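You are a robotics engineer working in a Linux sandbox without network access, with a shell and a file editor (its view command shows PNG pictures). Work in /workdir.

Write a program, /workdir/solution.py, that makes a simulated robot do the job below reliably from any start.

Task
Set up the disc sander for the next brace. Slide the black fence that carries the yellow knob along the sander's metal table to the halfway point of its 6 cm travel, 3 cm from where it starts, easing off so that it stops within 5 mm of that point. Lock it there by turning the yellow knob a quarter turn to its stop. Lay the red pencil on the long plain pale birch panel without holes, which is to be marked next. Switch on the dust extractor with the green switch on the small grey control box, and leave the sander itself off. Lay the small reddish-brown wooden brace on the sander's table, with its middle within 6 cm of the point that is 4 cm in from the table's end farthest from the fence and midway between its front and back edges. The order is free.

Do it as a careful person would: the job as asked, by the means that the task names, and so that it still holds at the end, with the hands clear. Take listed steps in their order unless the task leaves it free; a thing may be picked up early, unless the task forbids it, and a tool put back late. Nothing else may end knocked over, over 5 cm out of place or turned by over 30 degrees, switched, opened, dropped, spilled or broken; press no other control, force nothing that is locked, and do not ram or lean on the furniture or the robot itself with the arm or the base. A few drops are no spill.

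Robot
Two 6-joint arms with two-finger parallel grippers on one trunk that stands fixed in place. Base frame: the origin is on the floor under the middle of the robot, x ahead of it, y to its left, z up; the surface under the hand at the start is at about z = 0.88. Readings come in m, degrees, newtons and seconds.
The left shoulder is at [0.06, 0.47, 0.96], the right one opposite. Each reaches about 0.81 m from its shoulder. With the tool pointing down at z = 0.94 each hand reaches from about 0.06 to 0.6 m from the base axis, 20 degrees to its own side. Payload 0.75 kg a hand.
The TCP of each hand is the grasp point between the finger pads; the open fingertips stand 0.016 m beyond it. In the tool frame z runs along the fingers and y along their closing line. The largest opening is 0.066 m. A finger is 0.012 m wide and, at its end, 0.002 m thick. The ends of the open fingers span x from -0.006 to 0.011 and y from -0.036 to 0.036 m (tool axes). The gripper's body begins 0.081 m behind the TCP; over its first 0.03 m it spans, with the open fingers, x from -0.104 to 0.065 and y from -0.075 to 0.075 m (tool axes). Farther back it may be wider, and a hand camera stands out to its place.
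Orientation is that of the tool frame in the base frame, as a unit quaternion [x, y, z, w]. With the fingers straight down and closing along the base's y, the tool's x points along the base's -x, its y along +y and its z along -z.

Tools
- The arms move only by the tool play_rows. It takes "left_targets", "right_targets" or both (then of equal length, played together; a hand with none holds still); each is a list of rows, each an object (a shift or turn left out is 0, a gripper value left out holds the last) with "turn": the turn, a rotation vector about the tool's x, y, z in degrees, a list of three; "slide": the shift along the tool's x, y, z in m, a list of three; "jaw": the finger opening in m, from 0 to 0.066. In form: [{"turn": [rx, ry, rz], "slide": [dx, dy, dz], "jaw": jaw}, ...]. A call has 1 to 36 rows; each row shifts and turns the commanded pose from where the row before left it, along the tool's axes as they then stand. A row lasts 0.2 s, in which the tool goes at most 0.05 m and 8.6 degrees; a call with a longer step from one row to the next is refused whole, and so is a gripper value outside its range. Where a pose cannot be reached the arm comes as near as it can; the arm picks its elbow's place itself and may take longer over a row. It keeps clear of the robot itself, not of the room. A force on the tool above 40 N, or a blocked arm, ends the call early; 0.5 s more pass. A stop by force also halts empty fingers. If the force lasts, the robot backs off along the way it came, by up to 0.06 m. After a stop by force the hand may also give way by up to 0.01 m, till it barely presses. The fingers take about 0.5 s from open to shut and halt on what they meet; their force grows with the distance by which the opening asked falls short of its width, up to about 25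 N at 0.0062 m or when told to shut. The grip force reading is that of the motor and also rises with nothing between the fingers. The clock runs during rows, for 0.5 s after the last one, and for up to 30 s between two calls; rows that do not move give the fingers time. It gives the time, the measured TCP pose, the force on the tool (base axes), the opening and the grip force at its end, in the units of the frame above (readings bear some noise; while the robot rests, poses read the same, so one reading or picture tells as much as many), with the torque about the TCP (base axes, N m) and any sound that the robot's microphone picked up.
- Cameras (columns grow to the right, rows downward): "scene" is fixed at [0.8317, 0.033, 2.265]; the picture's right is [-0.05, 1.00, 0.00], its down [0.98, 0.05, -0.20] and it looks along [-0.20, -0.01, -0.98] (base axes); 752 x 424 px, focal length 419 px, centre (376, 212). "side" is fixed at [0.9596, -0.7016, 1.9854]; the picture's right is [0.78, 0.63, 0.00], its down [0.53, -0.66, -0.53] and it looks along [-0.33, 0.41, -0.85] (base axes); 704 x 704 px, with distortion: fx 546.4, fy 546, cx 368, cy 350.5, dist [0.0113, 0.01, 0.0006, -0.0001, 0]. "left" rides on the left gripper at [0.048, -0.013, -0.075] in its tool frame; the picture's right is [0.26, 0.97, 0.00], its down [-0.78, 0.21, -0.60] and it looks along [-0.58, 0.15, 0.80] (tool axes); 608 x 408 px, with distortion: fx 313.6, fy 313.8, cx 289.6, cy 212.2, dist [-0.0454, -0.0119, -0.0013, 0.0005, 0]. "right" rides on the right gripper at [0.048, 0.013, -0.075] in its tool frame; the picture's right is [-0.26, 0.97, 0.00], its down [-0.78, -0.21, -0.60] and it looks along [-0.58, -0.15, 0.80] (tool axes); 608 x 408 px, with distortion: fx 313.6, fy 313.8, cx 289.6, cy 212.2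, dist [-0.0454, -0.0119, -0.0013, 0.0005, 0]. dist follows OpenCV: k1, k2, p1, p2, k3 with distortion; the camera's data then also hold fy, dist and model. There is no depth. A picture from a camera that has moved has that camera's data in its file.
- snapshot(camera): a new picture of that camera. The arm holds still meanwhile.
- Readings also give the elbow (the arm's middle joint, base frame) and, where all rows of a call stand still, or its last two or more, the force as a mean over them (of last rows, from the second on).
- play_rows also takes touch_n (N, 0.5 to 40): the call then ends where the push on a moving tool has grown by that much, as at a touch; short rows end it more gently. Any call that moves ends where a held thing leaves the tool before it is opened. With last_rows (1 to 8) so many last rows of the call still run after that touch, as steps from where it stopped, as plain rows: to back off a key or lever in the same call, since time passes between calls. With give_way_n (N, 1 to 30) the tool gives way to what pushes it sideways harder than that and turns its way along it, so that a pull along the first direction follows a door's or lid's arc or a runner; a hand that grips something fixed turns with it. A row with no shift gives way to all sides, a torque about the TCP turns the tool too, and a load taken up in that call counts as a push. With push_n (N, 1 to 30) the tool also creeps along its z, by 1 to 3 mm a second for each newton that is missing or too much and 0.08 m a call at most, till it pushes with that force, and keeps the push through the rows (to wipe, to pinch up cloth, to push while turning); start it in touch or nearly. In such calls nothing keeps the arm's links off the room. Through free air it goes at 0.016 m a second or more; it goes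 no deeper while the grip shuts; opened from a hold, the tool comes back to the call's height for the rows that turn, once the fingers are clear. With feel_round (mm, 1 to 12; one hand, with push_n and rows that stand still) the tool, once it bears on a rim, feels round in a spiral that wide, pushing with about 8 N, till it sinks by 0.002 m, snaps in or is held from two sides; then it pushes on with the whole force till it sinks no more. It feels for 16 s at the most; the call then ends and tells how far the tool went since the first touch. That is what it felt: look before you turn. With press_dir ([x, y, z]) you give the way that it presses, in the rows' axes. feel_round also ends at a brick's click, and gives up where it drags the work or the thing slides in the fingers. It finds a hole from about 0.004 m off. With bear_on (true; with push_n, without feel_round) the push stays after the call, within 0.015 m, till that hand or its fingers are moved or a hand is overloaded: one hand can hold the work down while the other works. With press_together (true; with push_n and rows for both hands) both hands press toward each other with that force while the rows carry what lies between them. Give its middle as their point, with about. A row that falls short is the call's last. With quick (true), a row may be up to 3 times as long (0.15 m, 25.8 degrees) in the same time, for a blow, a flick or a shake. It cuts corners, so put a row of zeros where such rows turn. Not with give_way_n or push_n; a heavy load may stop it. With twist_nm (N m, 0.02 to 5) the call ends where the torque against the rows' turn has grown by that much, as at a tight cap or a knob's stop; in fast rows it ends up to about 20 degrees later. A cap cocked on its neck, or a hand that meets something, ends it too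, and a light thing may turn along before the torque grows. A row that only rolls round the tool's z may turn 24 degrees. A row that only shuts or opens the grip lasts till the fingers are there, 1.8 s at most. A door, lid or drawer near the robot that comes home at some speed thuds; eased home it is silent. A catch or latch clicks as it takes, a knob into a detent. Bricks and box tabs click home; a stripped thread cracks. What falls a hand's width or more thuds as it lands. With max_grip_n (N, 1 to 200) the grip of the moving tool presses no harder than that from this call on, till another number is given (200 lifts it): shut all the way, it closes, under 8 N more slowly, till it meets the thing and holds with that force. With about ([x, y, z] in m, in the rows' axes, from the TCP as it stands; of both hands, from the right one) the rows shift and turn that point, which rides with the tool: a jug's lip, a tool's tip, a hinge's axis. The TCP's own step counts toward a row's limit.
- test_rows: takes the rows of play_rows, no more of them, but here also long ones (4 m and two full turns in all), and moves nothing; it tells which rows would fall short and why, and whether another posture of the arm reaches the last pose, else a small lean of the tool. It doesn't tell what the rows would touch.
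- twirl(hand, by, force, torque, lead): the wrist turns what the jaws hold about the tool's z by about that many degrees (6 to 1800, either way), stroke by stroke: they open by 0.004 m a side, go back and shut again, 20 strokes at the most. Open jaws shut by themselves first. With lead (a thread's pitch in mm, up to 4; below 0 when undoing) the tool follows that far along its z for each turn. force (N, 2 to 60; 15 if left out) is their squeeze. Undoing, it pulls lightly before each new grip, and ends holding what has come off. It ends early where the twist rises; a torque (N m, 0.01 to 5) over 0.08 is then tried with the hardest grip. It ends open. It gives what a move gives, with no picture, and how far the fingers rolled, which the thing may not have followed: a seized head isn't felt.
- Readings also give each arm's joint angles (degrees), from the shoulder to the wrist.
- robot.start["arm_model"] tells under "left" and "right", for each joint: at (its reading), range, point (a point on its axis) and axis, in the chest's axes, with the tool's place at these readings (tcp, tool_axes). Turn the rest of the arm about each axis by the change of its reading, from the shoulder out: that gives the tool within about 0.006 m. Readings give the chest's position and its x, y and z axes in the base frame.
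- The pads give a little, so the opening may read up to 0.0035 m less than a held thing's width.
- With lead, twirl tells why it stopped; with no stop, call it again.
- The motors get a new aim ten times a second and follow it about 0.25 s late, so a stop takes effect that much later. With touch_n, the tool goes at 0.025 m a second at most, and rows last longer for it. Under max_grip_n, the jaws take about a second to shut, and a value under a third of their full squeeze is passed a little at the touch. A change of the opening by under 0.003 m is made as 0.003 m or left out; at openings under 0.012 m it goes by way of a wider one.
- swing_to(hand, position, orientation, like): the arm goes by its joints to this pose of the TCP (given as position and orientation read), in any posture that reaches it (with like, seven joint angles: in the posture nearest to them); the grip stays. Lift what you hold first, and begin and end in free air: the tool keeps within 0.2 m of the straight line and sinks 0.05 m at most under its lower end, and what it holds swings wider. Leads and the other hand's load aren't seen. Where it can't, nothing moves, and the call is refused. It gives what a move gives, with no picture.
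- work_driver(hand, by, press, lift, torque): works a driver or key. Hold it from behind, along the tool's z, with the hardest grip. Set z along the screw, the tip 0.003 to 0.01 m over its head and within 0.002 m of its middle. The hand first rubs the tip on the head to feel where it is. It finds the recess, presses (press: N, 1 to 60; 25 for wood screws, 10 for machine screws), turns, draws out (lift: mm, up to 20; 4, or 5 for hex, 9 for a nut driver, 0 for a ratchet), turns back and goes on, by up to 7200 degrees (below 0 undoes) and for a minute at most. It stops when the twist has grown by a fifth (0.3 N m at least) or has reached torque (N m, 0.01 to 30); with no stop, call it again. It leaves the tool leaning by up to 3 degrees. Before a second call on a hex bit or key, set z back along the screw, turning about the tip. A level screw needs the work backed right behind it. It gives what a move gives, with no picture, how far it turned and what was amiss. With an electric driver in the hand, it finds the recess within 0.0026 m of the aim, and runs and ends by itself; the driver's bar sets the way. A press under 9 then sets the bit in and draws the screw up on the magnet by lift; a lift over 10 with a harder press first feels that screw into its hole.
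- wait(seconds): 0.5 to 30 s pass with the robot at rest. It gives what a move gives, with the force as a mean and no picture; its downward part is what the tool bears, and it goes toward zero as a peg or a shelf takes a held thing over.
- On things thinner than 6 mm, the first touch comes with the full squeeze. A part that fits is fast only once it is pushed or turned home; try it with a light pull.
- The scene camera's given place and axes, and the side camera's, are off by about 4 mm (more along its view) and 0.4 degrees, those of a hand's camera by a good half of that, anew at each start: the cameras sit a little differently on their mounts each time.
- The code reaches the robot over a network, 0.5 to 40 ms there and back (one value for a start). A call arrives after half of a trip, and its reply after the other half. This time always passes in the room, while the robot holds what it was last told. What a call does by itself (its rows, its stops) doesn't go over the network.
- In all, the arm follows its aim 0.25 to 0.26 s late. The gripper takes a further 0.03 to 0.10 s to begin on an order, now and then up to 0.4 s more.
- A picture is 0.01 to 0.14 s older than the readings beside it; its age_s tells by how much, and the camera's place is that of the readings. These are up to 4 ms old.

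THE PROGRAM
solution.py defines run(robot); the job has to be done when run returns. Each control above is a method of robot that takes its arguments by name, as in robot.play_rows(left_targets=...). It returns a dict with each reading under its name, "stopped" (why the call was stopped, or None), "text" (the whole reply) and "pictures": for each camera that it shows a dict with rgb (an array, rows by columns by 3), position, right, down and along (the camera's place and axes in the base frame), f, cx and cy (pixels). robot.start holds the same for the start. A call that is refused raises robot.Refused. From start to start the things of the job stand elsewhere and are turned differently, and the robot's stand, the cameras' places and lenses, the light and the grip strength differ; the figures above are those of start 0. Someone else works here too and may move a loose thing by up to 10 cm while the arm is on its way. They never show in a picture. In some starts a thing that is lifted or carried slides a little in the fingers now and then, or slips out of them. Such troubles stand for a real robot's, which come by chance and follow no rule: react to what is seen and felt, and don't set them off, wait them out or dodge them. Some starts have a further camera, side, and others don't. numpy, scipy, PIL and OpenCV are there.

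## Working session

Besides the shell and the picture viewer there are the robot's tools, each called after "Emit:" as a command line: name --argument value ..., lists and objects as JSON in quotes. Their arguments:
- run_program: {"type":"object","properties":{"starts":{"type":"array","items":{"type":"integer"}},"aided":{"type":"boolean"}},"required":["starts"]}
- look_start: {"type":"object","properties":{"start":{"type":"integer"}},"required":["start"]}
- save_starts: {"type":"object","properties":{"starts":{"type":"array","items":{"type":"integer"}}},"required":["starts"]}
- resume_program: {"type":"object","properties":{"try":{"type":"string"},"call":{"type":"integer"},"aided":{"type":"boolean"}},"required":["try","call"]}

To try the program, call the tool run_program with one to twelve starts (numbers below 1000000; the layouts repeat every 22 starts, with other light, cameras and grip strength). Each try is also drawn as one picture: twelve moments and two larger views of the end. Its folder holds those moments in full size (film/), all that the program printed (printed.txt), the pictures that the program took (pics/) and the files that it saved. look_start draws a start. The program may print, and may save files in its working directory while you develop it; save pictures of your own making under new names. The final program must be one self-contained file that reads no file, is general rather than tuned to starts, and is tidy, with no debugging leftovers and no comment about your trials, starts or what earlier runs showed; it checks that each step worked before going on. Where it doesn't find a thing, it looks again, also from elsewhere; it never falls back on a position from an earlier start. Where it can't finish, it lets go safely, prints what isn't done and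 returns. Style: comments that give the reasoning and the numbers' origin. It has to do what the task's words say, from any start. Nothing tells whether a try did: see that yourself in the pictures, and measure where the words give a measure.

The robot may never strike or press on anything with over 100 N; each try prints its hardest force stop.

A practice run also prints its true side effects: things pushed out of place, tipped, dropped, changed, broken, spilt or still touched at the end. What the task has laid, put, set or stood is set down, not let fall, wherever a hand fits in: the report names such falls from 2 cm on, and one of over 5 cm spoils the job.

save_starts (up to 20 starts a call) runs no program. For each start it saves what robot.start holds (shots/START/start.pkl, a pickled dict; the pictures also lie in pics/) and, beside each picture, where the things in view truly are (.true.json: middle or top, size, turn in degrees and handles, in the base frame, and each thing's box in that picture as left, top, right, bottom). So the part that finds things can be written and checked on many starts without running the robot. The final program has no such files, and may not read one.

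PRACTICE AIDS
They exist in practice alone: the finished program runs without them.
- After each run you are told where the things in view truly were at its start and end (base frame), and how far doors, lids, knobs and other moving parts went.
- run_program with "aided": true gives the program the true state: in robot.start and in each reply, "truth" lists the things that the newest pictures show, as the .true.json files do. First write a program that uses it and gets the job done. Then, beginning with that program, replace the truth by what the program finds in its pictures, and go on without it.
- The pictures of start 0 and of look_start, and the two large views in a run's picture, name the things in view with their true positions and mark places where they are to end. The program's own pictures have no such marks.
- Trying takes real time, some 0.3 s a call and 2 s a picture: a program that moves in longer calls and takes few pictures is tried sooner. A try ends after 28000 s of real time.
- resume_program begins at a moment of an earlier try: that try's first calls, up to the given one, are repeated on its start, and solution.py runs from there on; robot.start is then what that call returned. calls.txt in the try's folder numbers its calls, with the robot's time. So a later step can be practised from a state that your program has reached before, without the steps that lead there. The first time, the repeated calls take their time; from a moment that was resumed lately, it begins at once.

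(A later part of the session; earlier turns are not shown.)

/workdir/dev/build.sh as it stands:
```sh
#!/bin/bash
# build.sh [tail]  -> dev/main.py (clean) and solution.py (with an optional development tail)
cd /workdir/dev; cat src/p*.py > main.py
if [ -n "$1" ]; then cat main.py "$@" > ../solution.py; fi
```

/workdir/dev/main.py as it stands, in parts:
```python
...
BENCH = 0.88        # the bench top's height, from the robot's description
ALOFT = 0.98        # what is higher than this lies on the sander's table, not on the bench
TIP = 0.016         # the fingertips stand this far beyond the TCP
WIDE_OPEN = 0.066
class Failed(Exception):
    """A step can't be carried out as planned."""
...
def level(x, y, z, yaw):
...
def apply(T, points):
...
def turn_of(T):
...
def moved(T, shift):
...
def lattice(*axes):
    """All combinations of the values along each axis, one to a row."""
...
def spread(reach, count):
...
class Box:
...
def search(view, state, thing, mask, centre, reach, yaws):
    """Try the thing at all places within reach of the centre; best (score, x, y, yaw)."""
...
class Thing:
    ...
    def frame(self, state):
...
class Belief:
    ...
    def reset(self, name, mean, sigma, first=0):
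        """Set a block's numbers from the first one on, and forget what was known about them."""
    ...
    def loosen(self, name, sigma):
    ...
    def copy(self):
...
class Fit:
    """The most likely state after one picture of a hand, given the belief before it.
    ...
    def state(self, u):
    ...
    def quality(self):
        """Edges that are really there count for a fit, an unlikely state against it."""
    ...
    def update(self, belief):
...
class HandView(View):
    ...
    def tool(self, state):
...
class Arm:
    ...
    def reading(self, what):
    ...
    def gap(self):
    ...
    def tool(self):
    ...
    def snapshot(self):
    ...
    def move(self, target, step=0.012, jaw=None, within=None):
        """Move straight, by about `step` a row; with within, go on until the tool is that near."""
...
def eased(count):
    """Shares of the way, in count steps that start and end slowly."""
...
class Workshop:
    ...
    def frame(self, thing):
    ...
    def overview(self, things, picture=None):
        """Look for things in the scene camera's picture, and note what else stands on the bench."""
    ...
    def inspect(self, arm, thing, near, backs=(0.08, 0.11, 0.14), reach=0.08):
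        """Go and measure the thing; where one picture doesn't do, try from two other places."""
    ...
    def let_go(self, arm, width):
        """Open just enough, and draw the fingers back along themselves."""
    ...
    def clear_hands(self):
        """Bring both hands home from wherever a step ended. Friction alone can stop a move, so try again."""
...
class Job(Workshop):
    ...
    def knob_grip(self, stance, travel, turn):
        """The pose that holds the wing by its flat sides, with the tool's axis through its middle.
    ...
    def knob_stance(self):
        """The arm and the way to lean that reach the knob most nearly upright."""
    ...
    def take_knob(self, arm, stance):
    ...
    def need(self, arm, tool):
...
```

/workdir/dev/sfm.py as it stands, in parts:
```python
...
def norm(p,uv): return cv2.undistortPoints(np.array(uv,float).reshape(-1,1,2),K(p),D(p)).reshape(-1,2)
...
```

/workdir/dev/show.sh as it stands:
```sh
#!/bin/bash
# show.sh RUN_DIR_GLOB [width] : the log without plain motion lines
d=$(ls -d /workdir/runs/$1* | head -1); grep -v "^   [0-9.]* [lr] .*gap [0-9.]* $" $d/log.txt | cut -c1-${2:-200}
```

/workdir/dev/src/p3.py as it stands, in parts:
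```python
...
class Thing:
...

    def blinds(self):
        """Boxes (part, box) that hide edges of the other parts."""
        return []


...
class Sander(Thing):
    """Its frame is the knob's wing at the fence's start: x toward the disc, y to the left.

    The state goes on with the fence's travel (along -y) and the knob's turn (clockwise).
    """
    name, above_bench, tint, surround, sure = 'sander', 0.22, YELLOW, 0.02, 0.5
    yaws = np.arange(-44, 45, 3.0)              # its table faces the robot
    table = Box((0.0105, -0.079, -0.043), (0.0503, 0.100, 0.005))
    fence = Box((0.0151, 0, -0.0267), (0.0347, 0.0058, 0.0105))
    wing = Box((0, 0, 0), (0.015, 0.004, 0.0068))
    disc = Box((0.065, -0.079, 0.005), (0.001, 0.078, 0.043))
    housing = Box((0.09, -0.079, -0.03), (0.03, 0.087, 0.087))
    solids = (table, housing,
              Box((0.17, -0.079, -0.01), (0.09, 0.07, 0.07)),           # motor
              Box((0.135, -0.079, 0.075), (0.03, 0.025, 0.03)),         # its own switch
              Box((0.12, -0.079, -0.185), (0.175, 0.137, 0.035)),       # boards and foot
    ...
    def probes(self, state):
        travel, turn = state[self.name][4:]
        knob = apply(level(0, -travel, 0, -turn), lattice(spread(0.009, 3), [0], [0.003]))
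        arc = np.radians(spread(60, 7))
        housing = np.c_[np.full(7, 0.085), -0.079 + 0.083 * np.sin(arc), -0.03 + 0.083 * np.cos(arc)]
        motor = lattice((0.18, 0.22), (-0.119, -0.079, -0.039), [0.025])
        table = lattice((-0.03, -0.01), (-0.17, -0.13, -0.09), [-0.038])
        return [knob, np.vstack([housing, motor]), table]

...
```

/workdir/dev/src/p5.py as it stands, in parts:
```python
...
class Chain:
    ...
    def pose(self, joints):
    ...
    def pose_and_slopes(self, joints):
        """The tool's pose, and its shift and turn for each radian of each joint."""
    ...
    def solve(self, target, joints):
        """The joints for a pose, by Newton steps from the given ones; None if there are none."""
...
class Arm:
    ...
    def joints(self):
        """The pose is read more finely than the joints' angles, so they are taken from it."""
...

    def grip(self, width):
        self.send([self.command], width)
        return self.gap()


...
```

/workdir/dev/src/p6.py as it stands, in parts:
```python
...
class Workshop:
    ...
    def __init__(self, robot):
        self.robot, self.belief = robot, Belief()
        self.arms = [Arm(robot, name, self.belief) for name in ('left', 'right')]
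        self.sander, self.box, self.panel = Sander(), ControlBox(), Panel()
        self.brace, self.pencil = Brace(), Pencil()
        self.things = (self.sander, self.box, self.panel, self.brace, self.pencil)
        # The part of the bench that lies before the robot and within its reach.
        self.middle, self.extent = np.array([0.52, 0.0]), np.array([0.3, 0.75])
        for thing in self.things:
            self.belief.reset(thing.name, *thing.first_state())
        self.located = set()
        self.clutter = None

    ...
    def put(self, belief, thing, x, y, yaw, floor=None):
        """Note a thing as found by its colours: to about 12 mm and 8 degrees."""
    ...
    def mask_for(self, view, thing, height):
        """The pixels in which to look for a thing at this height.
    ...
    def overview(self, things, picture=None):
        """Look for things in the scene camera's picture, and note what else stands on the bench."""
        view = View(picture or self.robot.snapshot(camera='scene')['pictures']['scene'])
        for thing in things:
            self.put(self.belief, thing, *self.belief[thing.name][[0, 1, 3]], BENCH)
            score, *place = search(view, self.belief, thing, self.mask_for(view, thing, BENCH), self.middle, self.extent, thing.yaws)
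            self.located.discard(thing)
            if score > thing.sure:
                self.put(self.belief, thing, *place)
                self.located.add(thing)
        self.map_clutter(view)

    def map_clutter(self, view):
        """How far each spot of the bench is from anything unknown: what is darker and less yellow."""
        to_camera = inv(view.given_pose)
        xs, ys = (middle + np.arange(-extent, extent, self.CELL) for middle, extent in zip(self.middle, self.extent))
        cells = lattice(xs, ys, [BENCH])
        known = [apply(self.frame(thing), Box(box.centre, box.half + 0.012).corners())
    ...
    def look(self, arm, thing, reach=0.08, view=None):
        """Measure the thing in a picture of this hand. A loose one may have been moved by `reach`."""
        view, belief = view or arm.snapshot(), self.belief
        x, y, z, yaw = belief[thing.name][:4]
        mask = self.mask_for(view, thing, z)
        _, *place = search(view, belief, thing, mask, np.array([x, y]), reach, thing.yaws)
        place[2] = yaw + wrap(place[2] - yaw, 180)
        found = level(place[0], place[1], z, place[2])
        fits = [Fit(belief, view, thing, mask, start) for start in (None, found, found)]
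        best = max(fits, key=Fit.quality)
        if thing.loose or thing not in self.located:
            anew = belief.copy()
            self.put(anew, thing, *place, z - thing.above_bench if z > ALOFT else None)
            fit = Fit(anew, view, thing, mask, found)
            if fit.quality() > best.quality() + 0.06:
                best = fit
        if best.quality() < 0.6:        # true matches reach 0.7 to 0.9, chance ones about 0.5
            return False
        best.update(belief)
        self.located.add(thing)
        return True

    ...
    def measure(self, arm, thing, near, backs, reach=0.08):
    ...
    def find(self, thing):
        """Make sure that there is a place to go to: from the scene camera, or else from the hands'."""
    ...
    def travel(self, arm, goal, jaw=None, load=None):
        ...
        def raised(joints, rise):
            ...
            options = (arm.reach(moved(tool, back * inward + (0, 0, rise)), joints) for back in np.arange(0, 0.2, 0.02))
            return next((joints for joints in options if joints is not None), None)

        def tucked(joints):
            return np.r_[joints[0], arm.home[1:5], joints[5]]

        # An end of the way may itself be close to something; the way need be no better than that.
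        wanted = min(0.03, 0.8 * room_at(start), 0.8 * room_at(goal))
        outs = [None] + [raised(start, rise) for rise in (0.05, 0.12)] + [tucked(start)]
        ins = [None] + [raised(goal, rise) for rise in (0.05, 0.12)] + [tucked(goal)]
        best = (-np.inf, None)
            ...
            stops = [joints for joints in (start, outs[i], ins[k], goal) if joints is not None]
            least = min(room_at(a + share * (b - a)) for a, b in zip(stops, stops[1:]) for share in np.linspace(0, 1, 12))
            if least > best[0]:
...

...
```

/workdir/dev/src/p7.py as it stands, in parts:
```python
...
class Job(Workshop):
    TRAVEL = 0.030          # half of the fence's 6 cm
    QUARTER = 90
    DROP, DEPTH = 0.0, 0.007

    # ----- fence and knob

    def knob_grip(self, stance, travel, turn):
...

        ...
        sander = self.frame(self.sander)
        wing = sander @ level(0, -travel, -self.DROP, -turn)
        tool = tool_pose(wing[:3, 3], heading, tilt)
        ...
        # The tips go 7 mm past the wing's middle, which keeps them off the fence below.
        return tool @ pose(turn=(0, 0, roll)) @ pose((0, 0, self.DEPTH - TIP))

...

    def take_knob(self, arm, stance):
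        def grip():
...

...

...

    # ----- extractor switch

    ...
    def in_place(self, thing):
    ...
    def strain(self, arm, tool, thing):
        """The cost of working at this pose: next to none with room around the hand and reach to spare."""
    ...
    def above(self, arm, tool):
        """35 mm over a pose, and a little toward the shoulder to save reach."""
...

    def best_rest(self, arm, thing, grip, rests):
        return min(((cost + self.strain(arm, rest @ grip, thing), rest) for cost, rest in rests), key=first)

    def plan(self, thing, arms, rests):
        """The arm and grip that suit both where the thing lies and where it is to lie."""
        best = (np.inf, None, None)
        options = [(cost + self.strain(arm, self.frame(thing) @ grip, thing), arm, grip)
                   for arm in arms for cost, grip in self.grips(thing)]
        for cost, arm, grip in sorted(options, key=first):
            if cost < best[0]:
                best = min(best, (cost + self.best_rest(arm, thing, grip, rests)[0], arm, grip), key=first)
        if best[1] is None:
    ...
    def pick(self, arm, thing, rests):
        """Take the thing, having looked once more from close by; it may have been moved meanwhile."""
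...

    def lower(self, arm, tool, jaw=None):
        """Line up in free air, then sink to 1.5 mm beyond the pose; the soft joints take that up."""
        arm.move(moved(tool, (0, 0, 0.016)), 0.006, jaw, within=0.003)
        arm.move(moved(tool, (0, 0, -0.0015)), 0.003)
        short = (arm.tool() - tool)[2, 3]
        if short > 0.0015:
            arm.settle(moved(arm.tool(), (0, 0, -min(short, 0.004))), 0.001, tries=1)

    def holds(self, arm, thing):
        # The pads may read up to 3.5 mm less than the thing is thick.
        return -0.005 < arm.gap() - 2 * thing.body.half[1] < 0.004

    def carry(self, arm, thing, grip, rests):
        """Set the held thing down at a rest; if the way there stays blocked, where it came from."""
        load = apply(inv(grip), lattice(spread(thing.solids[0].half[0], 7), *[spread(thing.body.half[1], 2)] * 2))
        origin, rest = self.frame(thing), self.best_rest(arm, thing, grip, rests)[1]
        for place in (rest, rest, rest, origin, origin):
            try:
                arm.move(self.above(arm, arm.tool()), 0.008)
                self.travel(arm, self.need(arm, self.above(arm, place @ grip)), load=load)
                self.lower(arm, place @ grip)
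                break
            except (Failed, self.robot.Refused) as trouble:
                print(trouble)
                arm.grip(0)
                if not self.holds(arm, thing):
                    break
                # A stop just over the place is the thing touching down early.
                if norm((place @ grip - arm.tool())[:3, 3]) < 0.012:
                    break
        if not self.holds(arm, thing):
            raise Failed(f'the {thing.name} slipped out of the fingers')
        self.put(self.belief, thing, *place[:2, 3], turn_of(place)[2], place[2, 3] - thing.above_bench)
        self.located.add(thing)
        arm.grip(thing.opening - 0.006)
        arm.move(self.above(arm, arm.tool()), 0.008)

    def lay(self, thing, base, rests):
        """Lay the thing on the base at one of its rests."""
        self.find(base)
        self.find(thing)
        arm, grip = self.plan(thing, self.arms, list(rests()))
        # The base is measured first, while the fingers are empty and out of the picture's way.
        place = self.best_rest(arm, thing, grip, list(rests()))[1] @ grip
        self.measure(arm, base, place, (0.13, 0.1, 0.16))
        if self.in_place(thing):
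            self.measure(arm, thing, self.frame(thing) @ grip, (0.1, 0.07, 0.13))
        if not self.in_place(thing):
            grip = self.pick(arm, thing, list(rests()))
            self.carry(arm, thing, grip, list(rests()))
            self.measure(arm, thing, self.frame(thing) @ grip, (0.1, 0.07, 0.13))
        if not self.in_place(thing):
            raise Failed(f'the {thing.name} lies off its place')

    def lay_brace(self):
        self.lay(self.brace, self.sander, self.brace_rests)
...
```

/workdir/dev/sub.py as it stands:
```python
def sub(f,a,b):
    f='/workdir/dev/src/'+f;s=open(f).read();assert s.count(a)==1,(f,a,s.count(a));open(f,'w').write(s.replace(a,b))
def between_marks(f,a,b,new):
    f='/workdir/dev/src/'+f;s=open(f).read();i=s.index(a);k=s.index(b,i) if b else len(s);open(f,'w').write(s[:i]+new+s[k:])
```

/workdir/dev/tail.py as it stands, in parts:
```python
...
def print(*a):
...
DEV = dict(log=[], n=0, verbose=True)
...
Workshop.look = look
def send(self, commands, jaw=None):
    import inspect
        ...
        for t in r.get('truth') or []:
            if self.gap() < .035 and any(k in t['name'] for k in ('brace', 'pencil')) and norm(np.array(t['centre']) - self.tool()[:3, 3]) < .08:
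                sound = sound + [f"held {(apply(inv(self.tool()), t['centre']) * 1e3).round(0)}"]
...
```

```bash
cd /workdir/dev; cat > exp_knob.py <<'EOF'

def _run(robot):
    job = Job(robot); job.overview(job.things, robot.start['pictures']['scene'])
    arm, stance = job.knob_stance()
    for turn, backs in ((45, (0.15, 0.18, 0.12)), (90, (0.09, 0.12))):
        job.inspect(arm, job.sander, job.knob_grip(stance, 0, turn), backs)
    arm, stance = job.knob_stance(); print(f'{arm.name} {np.array(stance)}')
    def true(): return np.array([next((t['now'] for t in DEV['truth'] if t['name'] == n), np.nan) for n in ('sander fence', 'fence lock')]) * (1000, 1)
    def peek(travel, turn):
        b = job.belief.copy(); b.reset('sander', (travel, turn), (.004, 12), first=4); b.loosen(arm.name, np.r_[[.5] * 6, [.001] * 3, [0] * 6])
        view = arm.snapshot(); f = max((Fit(b, view, job.sander, view.clear) for _ in range(3)), key=lambda f: f.support[:2].sum())
        DEV['n'] += 1
        im = view.rgb.astype(np.uint8).copy()
        for p, h in zip(f.pixels, f.hits): cv2.circle(im, tuple(map(int, np.round(p))), 1, (0, 255, 255) if h > .5 else (255, 0, 255), -1)
        cv2.imwrite(f"fit_{DEV['n']:03d}.jpg", im[..., ::-1])
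        DEV['log'].append(dict(n=DEV['n'], arm=arm.name, thing='sander', reach=.08, pic=DEV['pic'], gap=arm.gap(), mean=b.mean.copy(), cov=b.cov.copy(), slots=b.slots, located=[t.name for t in job.located], true=true()))
        f.update(b); v = b['sander'][4:]
        return v[0], f"{v[0]*1e3:.1f}/{v[1]:.0f} true {true()[0]:.1f}/{true()[1]:.0f} s{(f.support*10).round().astype(int)}"
    along = -job.frame(job.sander)[:3, 1]
    job.take_knob(arm, stance)
    arm.move(moved(arm.tool(), 0.029 * along), 0.002)
    travel, last = .029, 0
    for turn in (0, 25, 45, 55, 65, 75, 85):
        if turn:
            a, b = (job.need(arm, job.knob_grip(stance, .03, x))[5] for x in (last, turn)); held = arm.command.copy()
            arm.send([held + (0, 0, 0, 0, 0, s * (b - a)) for s in eased(int(abs(b - a) / 4) + 2)]); last = turn
        travel, t1 = peek(travel, turn)
        d = .003 * np.sign(.03 - travel); p0 = arm.tool()
        arm.move(moved(p0, d * along), 0.001); went = (arm.tool() - p0)[:3, 3] @ along
        travel, t2 = peek(travel + went, turn)
        print(f'{turn}: {t1} | ask {d*1e3:+.0f} went {went*1e3:+.1f} | {t2} gap {arm.gap()*1e3:.0f}')
    job.let_go(arm, .024); job.clear_hands()
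EOF
./build.sh tail.py exp_knob.py
```

```text
(no output)
```

Emit:
run_program --starts '[2,0]' --aided true

```text
start 2: the program ran to its end; ended at 63 s after 45 calls; force stops 0; side effects: fence lock was not taken as far as it goes; picture: runs/012_start2/film.png
truly, at the start (base frame, m): sander fence middle [0.496, -0.002, 1.072], slid to 0.0 (shut 0.0, open 0.06); fence lock middle [0.483, -0.001, 1.098], turned to 0.0 degrees (shut 0.0, open 90.0); pencil middle [0.37, -0.371, 0.884], turned -102.0 degrees; birch back panel middle [0.816, -0.395, 0.884], turned -1.0 degrees; extractor switch middle [0.607, 0.22, 0.957], turned to -22.0 degrees (shut -22.0, open 22.0); hardwood brace middle [0.432, -0.346, 0.895], turned 100.0 degrees; sander table top [0.493, -0.115, 1.062], turned -90.0 degrees; tape measure middle [0.3, -0.55, 0.913], turned -90.0 degrees
truly, at the end (base frame, m): sander fence middle [0.496, -0.033, 1.072], slid to 0.0316 (shut 0.0, open 0.06); fence lock middle [0.483, -0.032, 1.098], turned to 66.4 degrees (shut 0.0, open 90.0); pencil middle [0.37, -0.371, 0.884], turned -102.0 degrees; birch back panel middle [0.816, -0.395, 0.884], turned -1.0 degrees; extractor switch middle [0.607, 0.22, 0.957], turned to -22.0 degrees (shut -22.0, open 22.0); hardwood brace middle [0.432, -0.346, 0.895], turned 100.0 degrees; sander table top [0.493, -0.115, 1.062], turned -90.0 degrees; tape measure middle [0.3, -0.55, 0.913], turned -90.0 degrees
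truly, parts that move: sander fence slides from 0 (shut) to 60 (open) mm: 0 at the start, 0 to 32.2 on the way, 31.6 at the end; fence lock turns from 0 (shut) to 90 (open) degrees: 0 at the start, 0 to 66.4 on the way, 66.4 at the end; extractor switch turns from -22 (shut) to 22 (open) degrees: -22 at the start, -22 to -22 on the way, -22 at the end; sander switch turns from -22 (shut) to 22 (open) degrees: -22 at the start, -22 to -22 on the way, -22 at the end; sanding disc turns from 0 (shut) to 360 (open) degrees: -0 at the start, -0 to -0 on the way, -0 at the end
right [  47.53   42.   -132.11]
0: 28.8/-5 true 29.7/4 s[8 9 5] | ask +3 went +2.1 | 30.8/-2 true 31.7/4 s[9 9 5] gap 14
25: 31.1/34 true 31.9/24 s[9 9 5] | ask -3 went +0.1 | 31.4/34 true 32.2/24 s[9 9 5] gap 14
45: 28.5/39 true 29.7/38 s[8 8 8] | ask +3 went +2.2 | 30.2/41 true 31.4/40 s[8 9 7] gap 14
55: 30.5/45 true 31.8/45 s[8 9 8] | ask -3 went -0.3 | 30.5/45 true 31.7/45 s[8 8 7] gap 14
65: 30.3/51 true 31.6/51 s[8 8 6] | ask -3 went +0.2 | 30.3/52 true 31.6/51 s[9 8 6] gap 14
75: 30.1/58 true 31.6/58 s[9 8 6] | ask -3 went +0.2 | 30.0/58 true 31.6/58 s[9 8 6] gap 13
85: 30.1/66 true 31.6/66 s[9 7 5] | ask -3 went +0.1 | 30.1/67 true 31.6/66 s[9 8 6] gap 13

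start 0: the program ran to its end; ended at 65 s after 46 calls; force stops 0; side effects: none; picture: runs/012_start0/film.png
truly, at the start (base frame, m): sander fence middle [0.496, 0.048, 1.072], slid to 0.0 (shut 0.0, open 0.06); fence lock middle [0.483, 0.049, 1.098], turned to 0.0 degrees (shut 0.0, open 90.0); pencil middle [0.369, -0.256, 0.884], turned -103.0 degrees; birch back panel middle [0.816, -0.345, 0.884], turned -1.0 degrees; extractor switch middle [0.607, 0.27, 0.957], turned to -22.0 degrees (shut -22.0, open 22.0); hardwood brace middle [0.45, -0.27, 0.895], turned -90.0 degrees; sander table top [0.493, -0.065, 1.062], turned -90.0 degrees; tape measure middle [0.3, -0.5, 0.913], turned -90.0 degrees
truly, at the end (base frame, m): sander fence middle [0.496, 0.019, 1.072], slid to 0.0298 (shut 0.0, open 0.06); fence lock middle [0.483, 0.02, 1.098], turned to 84.6 degrees (shut 0.0, open 90.0); pencil middle [0.369, -0.256, 0.884], turned -103.0 degrees; birch back panel middle [0.816, -0.345, 0.884], turned -1.0 degrees; extractor switch middle [0.607, 0.27, 0.957], turned to -22.0 degrees (shut -22.0, open 22.0); hardwood brace middle [0.45, -0.27, 0.895], turned -90.0 degrees; sander table top [0.493, -0.065, 1.062], turned -90.0 degrees; tape measure middle [0.3, -0.5, 0.913], turned -90.0 degrees
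truly, parts that move: sander fence slides from 0 (shut) to 60 (open) mm: 0 at the start, 0 to 30.2 on the way, 29.8 at the end; fence lock turns from 0 (shut) to 90 (open) degrees: 0 at the start, 0 to 84.7 on the way, 84.6 at the end; extractor switch turns from -22 (shut) to 22 (open) degrees: -22 at the start, -22 to -22 on the way, -22 at the end; sander switch turns from -22 (shut) to 22 (open) degrees: -22 at the start, -22 to -22 on the way, -22 at the end; sanding disc turns from 0 (shut) to 360 (open) degrees: -0 at the start, -0 to -0 on the way, -0 at the end
left [-44.65  40.   -43.59]
0: 27.5/-0 true 28.3/-0 s[8 9 8] | ask +3 went +0.7 | 27.9/-1 true 28.7/-0 s[8 9 8] gap 16
25: 28.5/23 true 29.0/23 s[8 9 5] | ask +3 went +0.6 | 29.0/22 true 29.6/23 s[8 9 5] gap 11
45: 30.4/46 true 30.2/37 s[8 9 2] | ask -3 went -0.2 | 30.4/45 true 30.2/37 s[8 9 1] gap 10
55: 29.3/55 true 29.8/50 s[8 9 2] | ask +3 went +0.2 | 29.3/55 true 29.8/50 s[8 9 3] gap 11
65: 29.6/69 true 29.8/64 s[9 9 6] | ask +3 went +0.5 | 29.6/69 true 29.8/65 s[9 9 6] gap 13
75: 29.4/76 true 29.8/76 s[8 9 4] | ask +3 went +0.2 | 29.4/76 true 29.8/76 s[8 9 4] gap 14
85: 29.5/84 true 29.8/85 s[9 8 6] | ask +3 went +0.1 | 29.4/84 true 29.8/85 s[9 8 5] gap 15
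```

```bash
cd /workdir/dev; python - <<'EOF'
from sub import *
sub('p7.py',"-travel, -self.DROP, -turn)","-travel, 0, -turn)")
sub('p7.py',"pose((0, 0, self.DEPTH - TIP))","pose((0, 0, 0.007 - TIP))")
sub('p7.py',"    DROP, DEPTH = 0.0, 0.007\n","")
sub('p3.py',"table = Box((0.0105, -0.079, -0.043)","table = Box((0.0105, -0.0797, -0.043)")
between_marks('p7.py','    def take_knob(self','    # ----- extractor','''    def setting(self):
        """The fence's travel and the knob's turn."""
        return self.belief[self.sander.name][4:]

    def expect(self, travel, turn):
        self.belief.reset(self.sander.name, (travel, turn), (0.004, 12), first=4)

    def take_knob(self, arm, stance):
        def grip():
            return self.knob_grip(stance, *self.setting())

        self.travel(arm, self.need(arm, grip() @ pose((0, 0, -0.04))), WIDE_OPEN)
        self.look(arm, self.sander)
        # Once the wing is turned across the fence, a wider opening would set the lower finger on it.
        opening = 0.028 if self.setting()[1] < 30 else 0.022
        arm.move(grip() @ pose((0, 0, -0.018)), 0.005, opening, within=0.003)
        arm.move(grip(), 0.003, within=0.002)
        # The wing is 8 mm thick; leaning pads stand up to 19 mm apart on it and its stem.
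        if not 0.003 < arm.grip(0) < 0.021:
            raise Failed('the fingers missed the knob')

    def watch_fence(self, arm):
        """Measure the setting with the knob in hand. The fingers may hide its wing, but not table and fence."""
        belief, view = self.belief.copy(), arm.snapshot()
        belief.loosen(arm.name, np.r_[[0.5] * 6, [0.001] * 3, [0] * 6])     # the load bends the arm, for now
        fit = max((Fit(belief, view, self.sander, view.clear) for _ in range(3)), key=lambda fit: fit.support[:2].min())
        if fit.support[:2].min() > 0.55:
            fit.update(belief)
            self.expect(*belief[self.sander.name][4:])
        return self.setting()

    def ease_fence(self, arm, within):
        """Slide the held fence to its mark in ever shorter steps, with a look after each.

        Each step adds to the last command, so it also takes up the slack in the joints.
        """
        along, slack = -self.frame(self.sander)[:3, 1], 0.0
        for _ in range(7):
            travel, turn = self.watch_fence(arm)
            miss, start = self.TRAVEL - travel, arm.tool()
            if abs(miss) < within or abs(slack) > 0.01:     # more slack than that, and the lock has taken
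                return
            step = np.sign(miss) * max(abs(miss) - 0.004, 0.7 * abs(miss))
            if abs(step) > 0.01:
                arm.move(moved(start, step * along), 0.002)
            else:
                arm.nudge(step * along)
            went = (arm.tool() - start)[:3, 3] @ along
            slack += (step - went) * (abs(step) <= 0.01)
            self.expect(travel + went, turn)

    def work_knob(self, arm, stance):
        """Slide and lock in one hold, since every new grip would shift the loose fence by some millimetres."""
        self.take_knob(arm, stance)

        def roll_for(turn):
            return self.need(arm, self.knob_grip(stance, self.TRAVEL, turn))[5]

        def turn_to(turn):
            self.expect(self.setting()[0], np.clip(turn, 0, self.QUARTER))
            arm.roll(roll_for(turn) - arm.joints()[5])

        # The pads give, so the wing trails the hand by 10 to 20 degrees: the hand turns past each stop.
        travel, turn = self.setting()
        if turn < 60 or abs(travel - self.TRAVEL) > self.NEAR:
            if turn > 20:
                turn_to(-10)
            self.ease_fence(arm, 0.0012)
            # Most of the nudge that turning gives the fence comes early, while it can still be put right.
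            turn_to(40)
            self.ease_fence(arm, 0.002)
        for beyond in (14, 22, 30):
            turn_to(self.QUARTER + beyond)
            if self.watch_fence(arm)[1] > self.QUARTER - 2:
                break
        self.let_go(arm, 0.024)

    def set_fence(self):
        self.find(self.sander)
        arm, stance = self.knob_stance()
        # Seen from afar and from two sides, the sander gives away this arm's errors.
        for turn, backs in ((45, (0.15, 0.18, 0.12)), (90, (0.09, 0.12))):
            self.inspect(arm, self.sander, self.knob_grip(stance, self.setting()[0], turn), backs)
        arm, stance = self.knob_stance()
        for attempt in itertools.count():
            self.measure(arm, self.sander, self.knob_grip(stance, *self.setting()), (0.06, 0.09, 0.12))
            travel, turn = self.setting()
            # The turn is measured to about 3 degrees; one that a second twist doesn't better is the stop.
            if abs(travel - self.TRAVEL) < self.NEAR and turn > self.QUARTER - (2.5 if attempt < 2 else 5):
                return
            if attempt == 4:
                raise Failed('the fence does not stay at its mark, or the knob does not reach its stop')
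            self.work_knob(arm, stance)

''')
sub('p7.py',"    QUARTER = 90\n","    NEAR = 0.0038           # of the 5 mm allowed, the rest is kept for the error of measuring\n    QUARTER = 90\n")
sub('p5.py',"    def grip(self, width):","""    def nudge(self, shift):
        \"\"\"Add a small shift of the tool to the command, at about 5 mm a second.\"\"\"
        step = np.degrees(np.linalg.solve(self.chain.pose_and_slopes(self.joints())[1], np.r_[shift, 0, 0, 0]))
        self.send([self.command + share * step for share in eased(int(norm(shift) / 0.001) + 2)])

    def roll(self, angle):
        \"\"\"Turn the last joint alone, at about 20 degrees a second.\"\"\"
        self.send([self.command + (0, 0, 0, 0, 0, share * angle) for share in eased(int(abs(angle) / 4) + 2)])

    def grip(self, width):""")

# other settings of the moving parts as further guesses
sub('p3.py','''    def blinds(self):
        """Boxes (part''','''    def settings(self, state):
        """Other positions that its moving parts may be in, each with its deviation."""
        return []

    def blinds(self):
        """Boxes (part''')
sub('p3.py','''    def blinds(self):
        return [(1, self.lever)]''','''    def settings(self, state):
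        return [([lean], [6]) for lean in (self.OFF, self.ON)]

    def blinds(self):
        return [(1, self.lever)]''')
sub('p3.py','''    def blinds(self):
        return [(1, self.fence)''','''    def settings(self, state):
        return [((state[self.name][4], turn), (0.008, 12)) for turn in (0, 30, 60, 90)]

    def blinds(self):
        return [(1, self.fence)''')
between_marks('p6.py','        fits = [Fit(belief, view, thing','        if best.quality() < 0.6','''        best = max((Fit(belief, view, thing, mask, start) for start in (None, found, found)), key=Fit.quality)
        # Other guesses: it lies elsewhere, or its parts stand otherwise. They must fit clearly better.
        guesses, anew = [], belief.copy()
        if thing.loose or thing not in self.located:
            self.put(anew, thing, *place, z - thing.above_bench if z > ALOFT else None)
            guesses.append((anew, found))
        for mean, sigma in thing.settings(belief) if best.quality() < 0.7 else ():
            guesses.append((anew.copy(), None))
            guesses[-1][0].reset(thing.name, mean, sigma, first=4)
        fits = [Fit(guess, view, thing, mask, start) for guess, start in guesses]
        best = max([best, *fits], key=lambda fit: fit.quality() - 0.06 * (fit in fits))
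''')
s=open('tail.py').read()
s=s.replace("def send(self, commands","""_watch = Job.watch_fence
def watch_fence(self, arm):
    DEV['fits'] = []; v = _watch(self, arm); f = max(DEV['fits'], key=lambda f: f.support[:2].min())
    print(f"#w {v[0]*1e3:.1f} {v[1]:.0f} sup", f.support, 'true', [t['now'] for t in DEV.get('truth') or [] if t['name'] in ('sander fence', 'fence lock')], 'gap', arm.gap())
    return v
Job.watch_fence = watch_fence
def send(self, commands""")
open('tail.py','w').write(s)
EOF
./build.sh tail.py; python replay.py 011_start0:9 011_start0:10 011_start0:7 010_start2:7 010_start2:17 010_start2:11; ./show.sh 010_start9 200 | sed -n '14,70p' | grep -v ' con '
```

```text
011_start0 9 sander True [0.39 0.39 0.4  0.38 0.69 0.72 0.71] [ 487.6   48.3 1100.1] [-0.74  0.04 64.55]
011_start0 10 sander True [0.39 0.39 0.38 0.39 0.73 0.76 0.75] [ 487.5   48.3 1100.1] [-0.76  0.04 65.7 ]
011_start0 7 sander True [0.81 0.81 0.81] [ 487.3   48.6 1100.1] [-0.7   0.04 85.87]
010_start2 7 sander True [0.73 0.73 0.73] [ 486.5   -3.3 1100. ] [ 0.1   0.03 86.1 ]
010_start2 17 sander True [0.73 0.73 0.73] [ 487.1   -2.8 1100. ] [ 0.13  0.02 93.08]
010_start2 11 sander True [0.84 0.84 0.84] [ 487.1   -2.7 1100. ] [0.17 0.03 0.1 ]
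   106.7 l switch_on<run n10 at [586.4 122.8 975.4] lag [-0.1  2.6 -0.4 -0.1  0.3 -0.1] F [ 23. -22.  -1.] gap 0.011  heard: click
#17 r san ok q [0.85 0.85 0.85] sup [0.83 0.88 0.88] u 1.0 [ 482.2  -94.3 1100. ] [ 1.4 28.6 90.8] d [-0.5 -2.2  1.5]  true 0.0294 true 90.0
#18 r bra ok q [0.87 0.87 0.87 0.87] sup [0.87] u 0.6 [ 440.2 -488.2  895. ] [13.8] d [-3.6 -7.5  0.9]  true [0.438, -0.496, 0.895] -168.0
#19 r bra ok q [0.85 0.85 0.85 0.85] sup [0.85] u 0.6 [ 440.4 -488.4  895. ] [13.8] d [-0.2 -0.4 -0.6]  true [0.438, -0.496, 0.895] -168.0
   140.6 r grip<pick n1 at [ 441.1 -486.4  906.1] lag [ 0.2 -0.5  0.   0.2  0.2 -0. ] F [-7.  0.  2.] gap 0.029  held [ 8. -8.  9.]
   142.4 r move<carry n6 at [ 429.3 -485.7  936.2] lag [ 0.2  1.2  0.8  0.1 -0.1  0.1] F [  0.   1. -11.] gap 0.029  held [ 8. -7. 10.]
   144.6 r swing<travel n21 at [ 453.7 -456.8  976. ] lag [-30.1 -11.8  70.    1.5 -57.1  -7. ] F [-3.  1. -2.] gap 0.0 stopped in row 6 (right hand): the held thing left the tool; the commanded pose 
the right arm was stopped: stopped in row 6 (right hand): the held thing left the tool; the commanded pose is now the measured one
Trying to lay the brace on the sander's table: the brace slipped out of the fingers
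#20 r san ok q [0.84 0.84 0.84] sup [0.83 0.9  0.86] u 0.4 [ 481.   -92.4 1100. ] [ 1.4 28.6 90.6] d [0.2 0.3 1.1]  true 0.0294 true 90.0
#21 r bra ok q [0.86 0.86 0.86 0.86] sup [0.86] u 0.7 [ 438.5 -476.5  895. ] [19.5] d [ 4.  -4.8 -1.5]  true [0.436, -0.486, 0.895] -162.0
#22 r bra ok q [0.85 0.85 0.85 0.85] sup [0.86] u 0.6 [ 438.7 -476.8  895.1] [19.4] d [-0.2 -0.5 -0.6]  true [0.436, -0.486, 0.895] -162.0
   169.6 r grip<pick n1 at [ 441.6 -477.2  905.9] lag [-0.2 -0.5 -0.4  0.2  0.1 -0.4] F [6. 0. 9.] gap 0.029  held [11. -8.  8.]
   171.4 r move<carry n6 at [ 431.8 -478.   937.8] lag [ 0.1  1.1  0.5 -0.  -0.3  0.1] F [  0.   2. -10.] gap 0.029  held [11. -8.  8.]
   176.2 r swing<travel n21 at [ 400.8 -259.7 1243.6] lag [ 0.5 -0.1 -0.1 -0.8  0.1  0.1] F [-16. -10. -23.] gap 0.029  held [12. -6.  8.]
   178.5 r swing<travel n9 at [ 469.9 -216.  1124.9] lag [ 0.7 -0.1 -0.7 -1.   0.3  0.6] F [2. 3. 7.] gap 0.029  held [12. -7.  8.]
   180.0 r move<lower n5 at [ 476.7 -212.5 1105.2] lag [ 0.5 -0.3 -0.3 -0.8  0.1  0.2] F [2. 3. 7.] gap 0.029  held [12. -8.  8.]
   182.1 r move<lower n8 at [ 477.2 -212.  1088.3] lag [ 0.5  1.5 -0.5 -0.8  0.1  0.5] F [12.  7.  3.] gap 0.029  held [12. -7.  7.]
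#23 r bra ok q [0.86 0.36 0.35 0.49] sup [0.86] u 0.2 [ 475.4 -214.8 1076.9] [46.2] d [ 0.3  1.2 -0.5]  true [0.476, -0.224, 1.077] -135.0
#24 r pan ok q [0.89 0.89 0.89] sup [0.9] u 0.6 [ 578.5 -479.5  889. ] [-0.3] d [-6.2 -4.7 -1.3] 
#25 r pen ok q [0.91 0.91 0.91 0.91] sup [0.91] u 0.3 [ 253.9 -496.9  884. ] [-77.1] d [-0.3 -1.6 -0.4]  true [0.253, -0.508, 0.884] 102.0
#26 r pen ok q [0.   0.   0.   0.87] sup [0.88] u 1.5 [ 316.8 -472.1  883.6] [-76.9] d [10.8 66.1  3.8]  true [0.323, -0.525, 0.884] 102.0
#27 r pen ok q [0.65 0.88 0.88 0.92] sup [0.92] u 0.4 [ 324.8 -506.6  883.7] [-76.5] d [-41.5  -0.6  -0.1]  true [0.323, -0.525, 0.884] 102.0
#28 r pen ok q [0.91 0.91 0.91 0.91] sup [0.91] u 0.4 [ 324.6 -506.3  883.8] [-76.5] d [-0.1 -0.8 -0.1]  true [0.323, -0.525, 0.884] 102.0
#29 r pen ok q [0.88 0.88 0.88 0.78] sup [0.89] u 1.7 [ 323.1 -507.1  883.7] [-76.4] d [-2.  -1.2  0.2]  true [0.323, -0.525, 0.884] 102.0
   219.9 r move<lower n6 at [ 326.6 -509.2  914.9] lag [ 0.4 -0.7 -0.4 -0.1  0.1  0.5] F [2. 1. 8.] gap 0.028  held [-14.  -8.  31.]
   220.8 r settle<move n2 at [ 323.9 -511.8  911. ] lag [ 0.4 -0.7 -0.2  0.  -0.5  0.6] F [ 2. -2.  4.] gap 0.028  held [-12.  -4.  27.]
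   222.7 r move<lower n7 at [ 328.4 -510.4  899.4] lag [ 0.1 -0.7 -0.9  0.2  0.6 -0.2] F [-2.  2. 16.] gap 0.0284  held [-13.  -9.  15.]
   223.6 r settle<lower n2 at [ 328.8 -510.5  899.3] lag [ 0.1 -1.4 -1.   0.3  0.8 -0.3] F [ 2.  2. 31.] gap 0.029  held [-13.  -9.  15.]
   224.4 r grip<pick n1 at [ 325.1 -511.4  899.2] lag [-0.4 -1.9 -0.3  0.5  0.8  0.3] F [-2.  1.  2.] gap 0.0224 stopped in row 1 (right hand): the force on the tool passed its limit at 57 N (the read
Trying to lay the pencil on the birch panel: the right arm was stopped: stopped in row 1 (right hand): the force on the tool passed its limit at 57 N (the readings are from after the stop); the comman
   225.2 r grip<let_go n1 at [ 323.1 -511.8  899.3] lag [ 0.2  0.  -0.1 -0.6  0.6 -0.4] F [ 2. -1.  4.] gap 0.0306  held [-13.  -7.  15.]
   226.7 r move<let_go n5 at [ 319.7 -512.1  935.4] lag [ 0.2  1.4  0.1 -0.7  0.6 -0.5] F [-1. -1. -9.] gap 0.0308  held [-14.  -3.  51.]
#30 r pan ok q [0.89 0.89 0.89] sup [0.89] u 0.9 [ 577.8 -471.7  889.1] [0.1] d [-2.4 -2.  -1.7] 
#31 r pen ok q [0.9  0.9  0.9  0.91] sup [0.91] u 0.3 [ 322.2 -508.   883.7] [-76.5] d [ 0.1 -3.4  0.2]  true [0.319, -0.526, 0.884] 101.0
#32 r pen ok q [0.88 0.88 0.88 0.76] sup [0.89] u 1.3 [ 321.6 -508.3  883.7] [-76.5] d [-1.2 -0.9 -0.5]  true [0.319, -0.526, 0.884] 101.0
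   251.6 r move<lower n5 at [ 322.1 -512.4  913.9] lag [ 0.5 -0.2 -0.8 -1.   1.4 -0.7] F [2. 0. 7.] gap 0.0276  held [-12.  -6.  30.]
   253.7 r move<lower n8 at [ 322.9 -513.6  897.9] lag [ 0.2 -0.6 -0.7 -0.8  1.1 -1.2] F [ 6. -0. 22.] gap 0.028  held [-11.  -7.  14.]
   254.6 r settle<lower n2 at [ 323.1 -513.6  897.9] lag [ 0.2 -0.8 -0.9 -0.8  1.4 -1.2] F [ 2. -1. 24.] gap 0.0284  held [-11.  -7.  14.]
   255.6 r grip<pick n1 at [ 321.  -514.   897.8] lag [ 0.1 -1.1 -0.6 -1.   1.6 -1. ] F [-2. -3. 25.] gap 0.006  held [-10.  -7.  14.]
   257.3 r move<carry n6 at [ 308.6 -513.2  927.8] lag [ 0.   1.3  0.5 -0.5  0.3 -1.2] F [-0.  1. -9.] gap 0.006  held [-11.  -7.  15.]
   267.2 r swing<travel n44 at [ 564.3 -461.8  932.1] lag [ 0.7  0.5  0.6 -0.7  0.5  0.1] F [-12.  -1.  -1.] gap 0.006  held [17.  8. 13.]
   268.5 r move<lower n4 at [ 573.4 -461.5  915. ] lag [ 1.   0.2  0.8 -0.9  0.6 -0.4] F [-21.  -0.  -2.] gap 0.006  held [18.  8. 13.]
   269.4 r settle<move n2 at [ 576.8 -467.9  918.5] lag [ 0.9  0.3  0.9 -0.9  0.1 -0.6] F [-22.   1.  -4.] gap 0.006  held [18.  8. 14.]
   271.2 r move<lower n6 at [ 576.  -464.8  905.6] lag [ 0.6 -0.2 -0.6 -0.8  1.1 -0.4] F [12. -1. 18.] gap 0.0054  held [18.  8. 13.]
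   272.9 r grip<carry n1 at [ 576.  -464.7  905.9] lag [ 0.6 -0.2 -0.6 -0.8  1.1 -0.5] F [ 2. -0.  2.] gap 0.0224  held [17.  6. 13.]
   274.7 r move<carry n6 at [ 563.2 -461.7  929.7] lag [ 0.6  2.4  1.2 -0.5 -0.2  0. ] F [ 2. -1. -8.] gap 0.0224  held [24. -5. 37.]
#33 r pen ok q [0.89 0.89 0.89 0.89] sup [0.89] u 0.5 [ 579.7 -469.2  893. ] [106.1] d [-2.2 -2.3  1.2]  true [0.574, -0.484, 0.893] -76.0
```

```bash
cd /workdir/dev; python - <<'EOF'
from sub import *
between_marks('p7.py','    def lower(self','    def holds(self','''    def lower(self, arm, tool, jaw=None):
        """Line up in free air, then sink to 1.5 mm beyond the pose; the soft joints take that up."""
        def touches():
            return arm.reading('force')[2] > 11     # sinking freely, friction alone reads up to 9 N

        arm.move(moved(tool, (0, 0, 0.016)), 0.006, jaw, within=0.003)
        arm.move(moved(tool, (0, 0, -0.0015)), 0.003)
        short = (arm.tool() - tool)[2, 3]
        if short > 0.0015 and not touches():
            arm.nudge((0, 0, -min(short, 0.004)))
        if touches():
            arm.send([(arm.command + 2 * arm.joints()) / 3])    # ease off, so that the fingers can slide

''')
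between_marks('p7.py','    def best_rest(self','    def plan(self','''    def best_rest(self, arm, thing, grip, rests):
        """The cheapest rest, either end first; the less the wrist must roll to get there, the better."""
        roll = self.need(arm, self.frame(thing) @ grip)[5]
        options = []
        for (cost, rest), flip in itertools.product(rests, (0, 180)):
            rest = rest @ level(0, 0, 0, flip)
            cost += self.strain(arm, rest @ grip, thing)
            options.append((cost + (cost < np.inf and abs(self.need(arm, rest @ grip)[5] - roll) / 300), rest))
        return min(options, key=first)

''')
between_marks('p7.py','    def carry(self','    def lay_brace','''    def carry(self, arm, thing, grip, rests):
        """Set the held thing down at a rest; if the way there stays blocked, where it came from."""
        load = apply(inv(grip), lattice(spread(thing.solids[0].half[0], 7), *[spread(thing.body.half[1], 2)] * 2))
        origin, rest = self.frame(thing), self.best_rest(arm, thing, grip, rests)[1]
        for place in (rest, rest, rest, origin, origin, None):
            if place is None:       # as a last resort, straight down from where it is
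                place = arm.tool() @ inv(grip)
                place[2, 3] = origin[2, 3]
            try:
                if (arm.tool() @ inv(grip))[2, 3] < origin[2, 3] + 0.015:
                    arm.move(self.above(arm, arm.tool()), 0.008)
                self.travel(arm, self.need(arm, self.above(arm, place @ grip)), load=load)
                self.lower(arm, place @ grip)
                break
            except (Failed, self.robot.Refused) as trouble:
                print(f'Carrying the {thing.name}: {trouble}')
                arm.grip(0)
                # A stop just over the place is the thing touching down early.
                if not self.holds(arm, thing) or norm((place @ grip - arm.tool())[:3, 3]) < 0.012:
                    break
        if not self.holds(arm, thing):
            raise Failed(f'the {thing.name} slipped out of the fingers')
        self.put(self.belief, thing, *place[:2, 3], turn_of(place)[2], place[2, 3] - thing.above_bench)
        self.located.add(thing)
        self.set_down.add(thing)
        arm.grip(thing.opening - 0.006)
        arm.move(self.above(arm, arm.tool()), 0.008)

    def lay(self, thing, base, rests):
        """Lay the thing on the base at one of its rests. One that fell there is taken up and laid anew."""
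        def laid():
            if thing not in self.set_down or thing not in self.located:
                return False
            self.measure(arm, thing, place, (0.1, 0.07, 0.13))
            return self.in_place(thing)

        self.find(base)
        self.find(thing)
        arm, grip = self.plan(thing, self.arms, list(rests()))
        # The base is measured first, while the fingers are empty and out of the picture's way.
        place = self.best_rest(arm, thing, grip, list(rests()))[1] @ grip
        self.measure(arm, base, place, (0.13, 0.1, 0.16))
        if self.in_place(thing) and laid():
            return
        grip = self.pick(arm, thing, list(rests()))
        self.set_down.discard(thing)
        self.carry(arm, thing, grip, list(rests()))
        place = self.frame(thing) @ grip
        if not laid():
            raise Failed(f'the {thing.name} lies off its place')

''')
sub('p7.py',"""    QUARTER = 90
""","""    QUARTER = 90

    def __init__(self, robot):
        super().__init__(robot)
        self.set_down = set()       # things that the hand laid where they are, and that didn't fall there
""")
# lower ways first
between_marks('p6.py','        outs = [None]','            least = min(room_at','''        outs, ins = ([None] + [raised(end, rise) for rise in (0.05, 0.12, 0.19)] + [tucked(end)] for end in (start, goal))
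        ways = [[joints for joints in (start, a, b, goal) if joints is not None] for a in outs for b in ins]

        def effort(stops):
            # Short and low ways first: what slips from the fingers should not fall far.
            places = np.array([arm.chain.pose(joints)[:3, 3] for joints in stops])
            return norm(np.diff(places, axis=0), axis=1).sum() + places[:, 2].max() + 0.03 * len(stops)

        best = (-np.inf, None)
        for stops in sorted(ways, key=effort):
''')
# the brace may also lie on the sander's table
between_marks('p6.py','        for thing in things:\n            self.put(','        self.map_clutter(view)','''        for thing in things:
            self.located.discard(thing)
            regions, finds = [(BENCH, self.middle, self.extent)], []
            if thing in self.dropped and self.sander in self.located:
                x, y, z = apply(self.frame(self.sander), self.sander.table.centre + (0, 0, self.sander.table.half[2]))
                regions.append((z, np.array([x, y]), self.sander.table.half[:2]))
            for floor, middle, extent in regions:
                self.put(self.belief, thing, *middle, 0, floor)
                finds.append((*search(view, self.belief, thing, self.mask_for(view, thing, floor), middle, extent, thing.yaws), floor))
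            score, *place, floor = max(finds)
            self.put(self.belief, thing, *place, floor if floor > ALOFT else None)
            if score > thing.sure:
                self.located.add(thing)
''')
sub('p6.py',"        self.located = set()\n","        self.located, self.dropped = set(), set()\n")
sub('p7.py',"""            raise Failed(f'the {thing.name} slipped out""","""            self.dropped.add(thing)
            raise Failed(f'the {thing.name} slipped out""")
s=open('tail.py').read()
s=s.replace("if self.gap() < .035 and any(","if 0.002 < self.gap() < .035 and names[0] != 'grip' and 'carry' in [f.function for f in inspect.stack()[:9]] and any(")
open('tail.py','w').write(s)
EOF
./build.sh tail.py; cat t_plan.py | head -30
```

```text
import sys,time,types
from main import *
from common import *
np.set_printoptions(suppress=True,linewidth=200,precision=2)
ims=[]
def ht(T): return f"h{np.degrees(np.arctan2(-T[1,0],-T[0,0])):.0f} t{np.degrees(np.arcsin(-T[2,0])):.0f}"
for i in map(int,sys.argv[1:]):
    s,T=load(i);t0=time.time();job=Job(types.SimpleNamespace(start=s));job.overview(job.things,s['pictures']['scene'])
    arm,st=job.knob_stance();a2,t2=job.lever_stance();job.belief.reset('sander',(.03,90),(1,1),4)
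    out=f'{i} {len(job.located)} {arm.name[0]}{st[1]} {a2.name[0]}{t2}'
    for th,rests in((job.brace,job.brace_rests),(job.pencil,job.pencil_rests)):
        try: arm,g=job.plan(th,job.arms,list(rests()))
        except Failed as e: out+=str(e);continue
        c,r=job.best_rest(arm,th,g,list(rests()));P=job.frame(th)@g;Q=r@g
        vs=[[round(float(arm.sight(arm.true_pose(q,job.belief),x.key_points(job.belief))),2) for q in job.viewpoints(arm,x,at,(.12,.14,.09))][:1] for x,at in((th,P),(job.sander if th is job.brace else job.panel,Q))]
        out+=f' | {th.name[:3]} {arm.name[0]} {ht(P)} dx{g[0,3]*1e3:.0f} room {job.room(P,th.opening,th)*1e3:.0f} -> {ht(Q)} room {job.room(Q,th.opening,th)*1e3:.0f} c{c:.1f} el{arm.reach(Q)[2]:.0f} {vs}'
    print(out,f'{time.time()-t0:.0f}s',flush=True)
    ims.append(np.dstack([np.clip(job.clutter*20000,0,255).astype(np.uint8)]*3)[100:240])
save('/workdir/pics/a.png',grid(ims,5))
```

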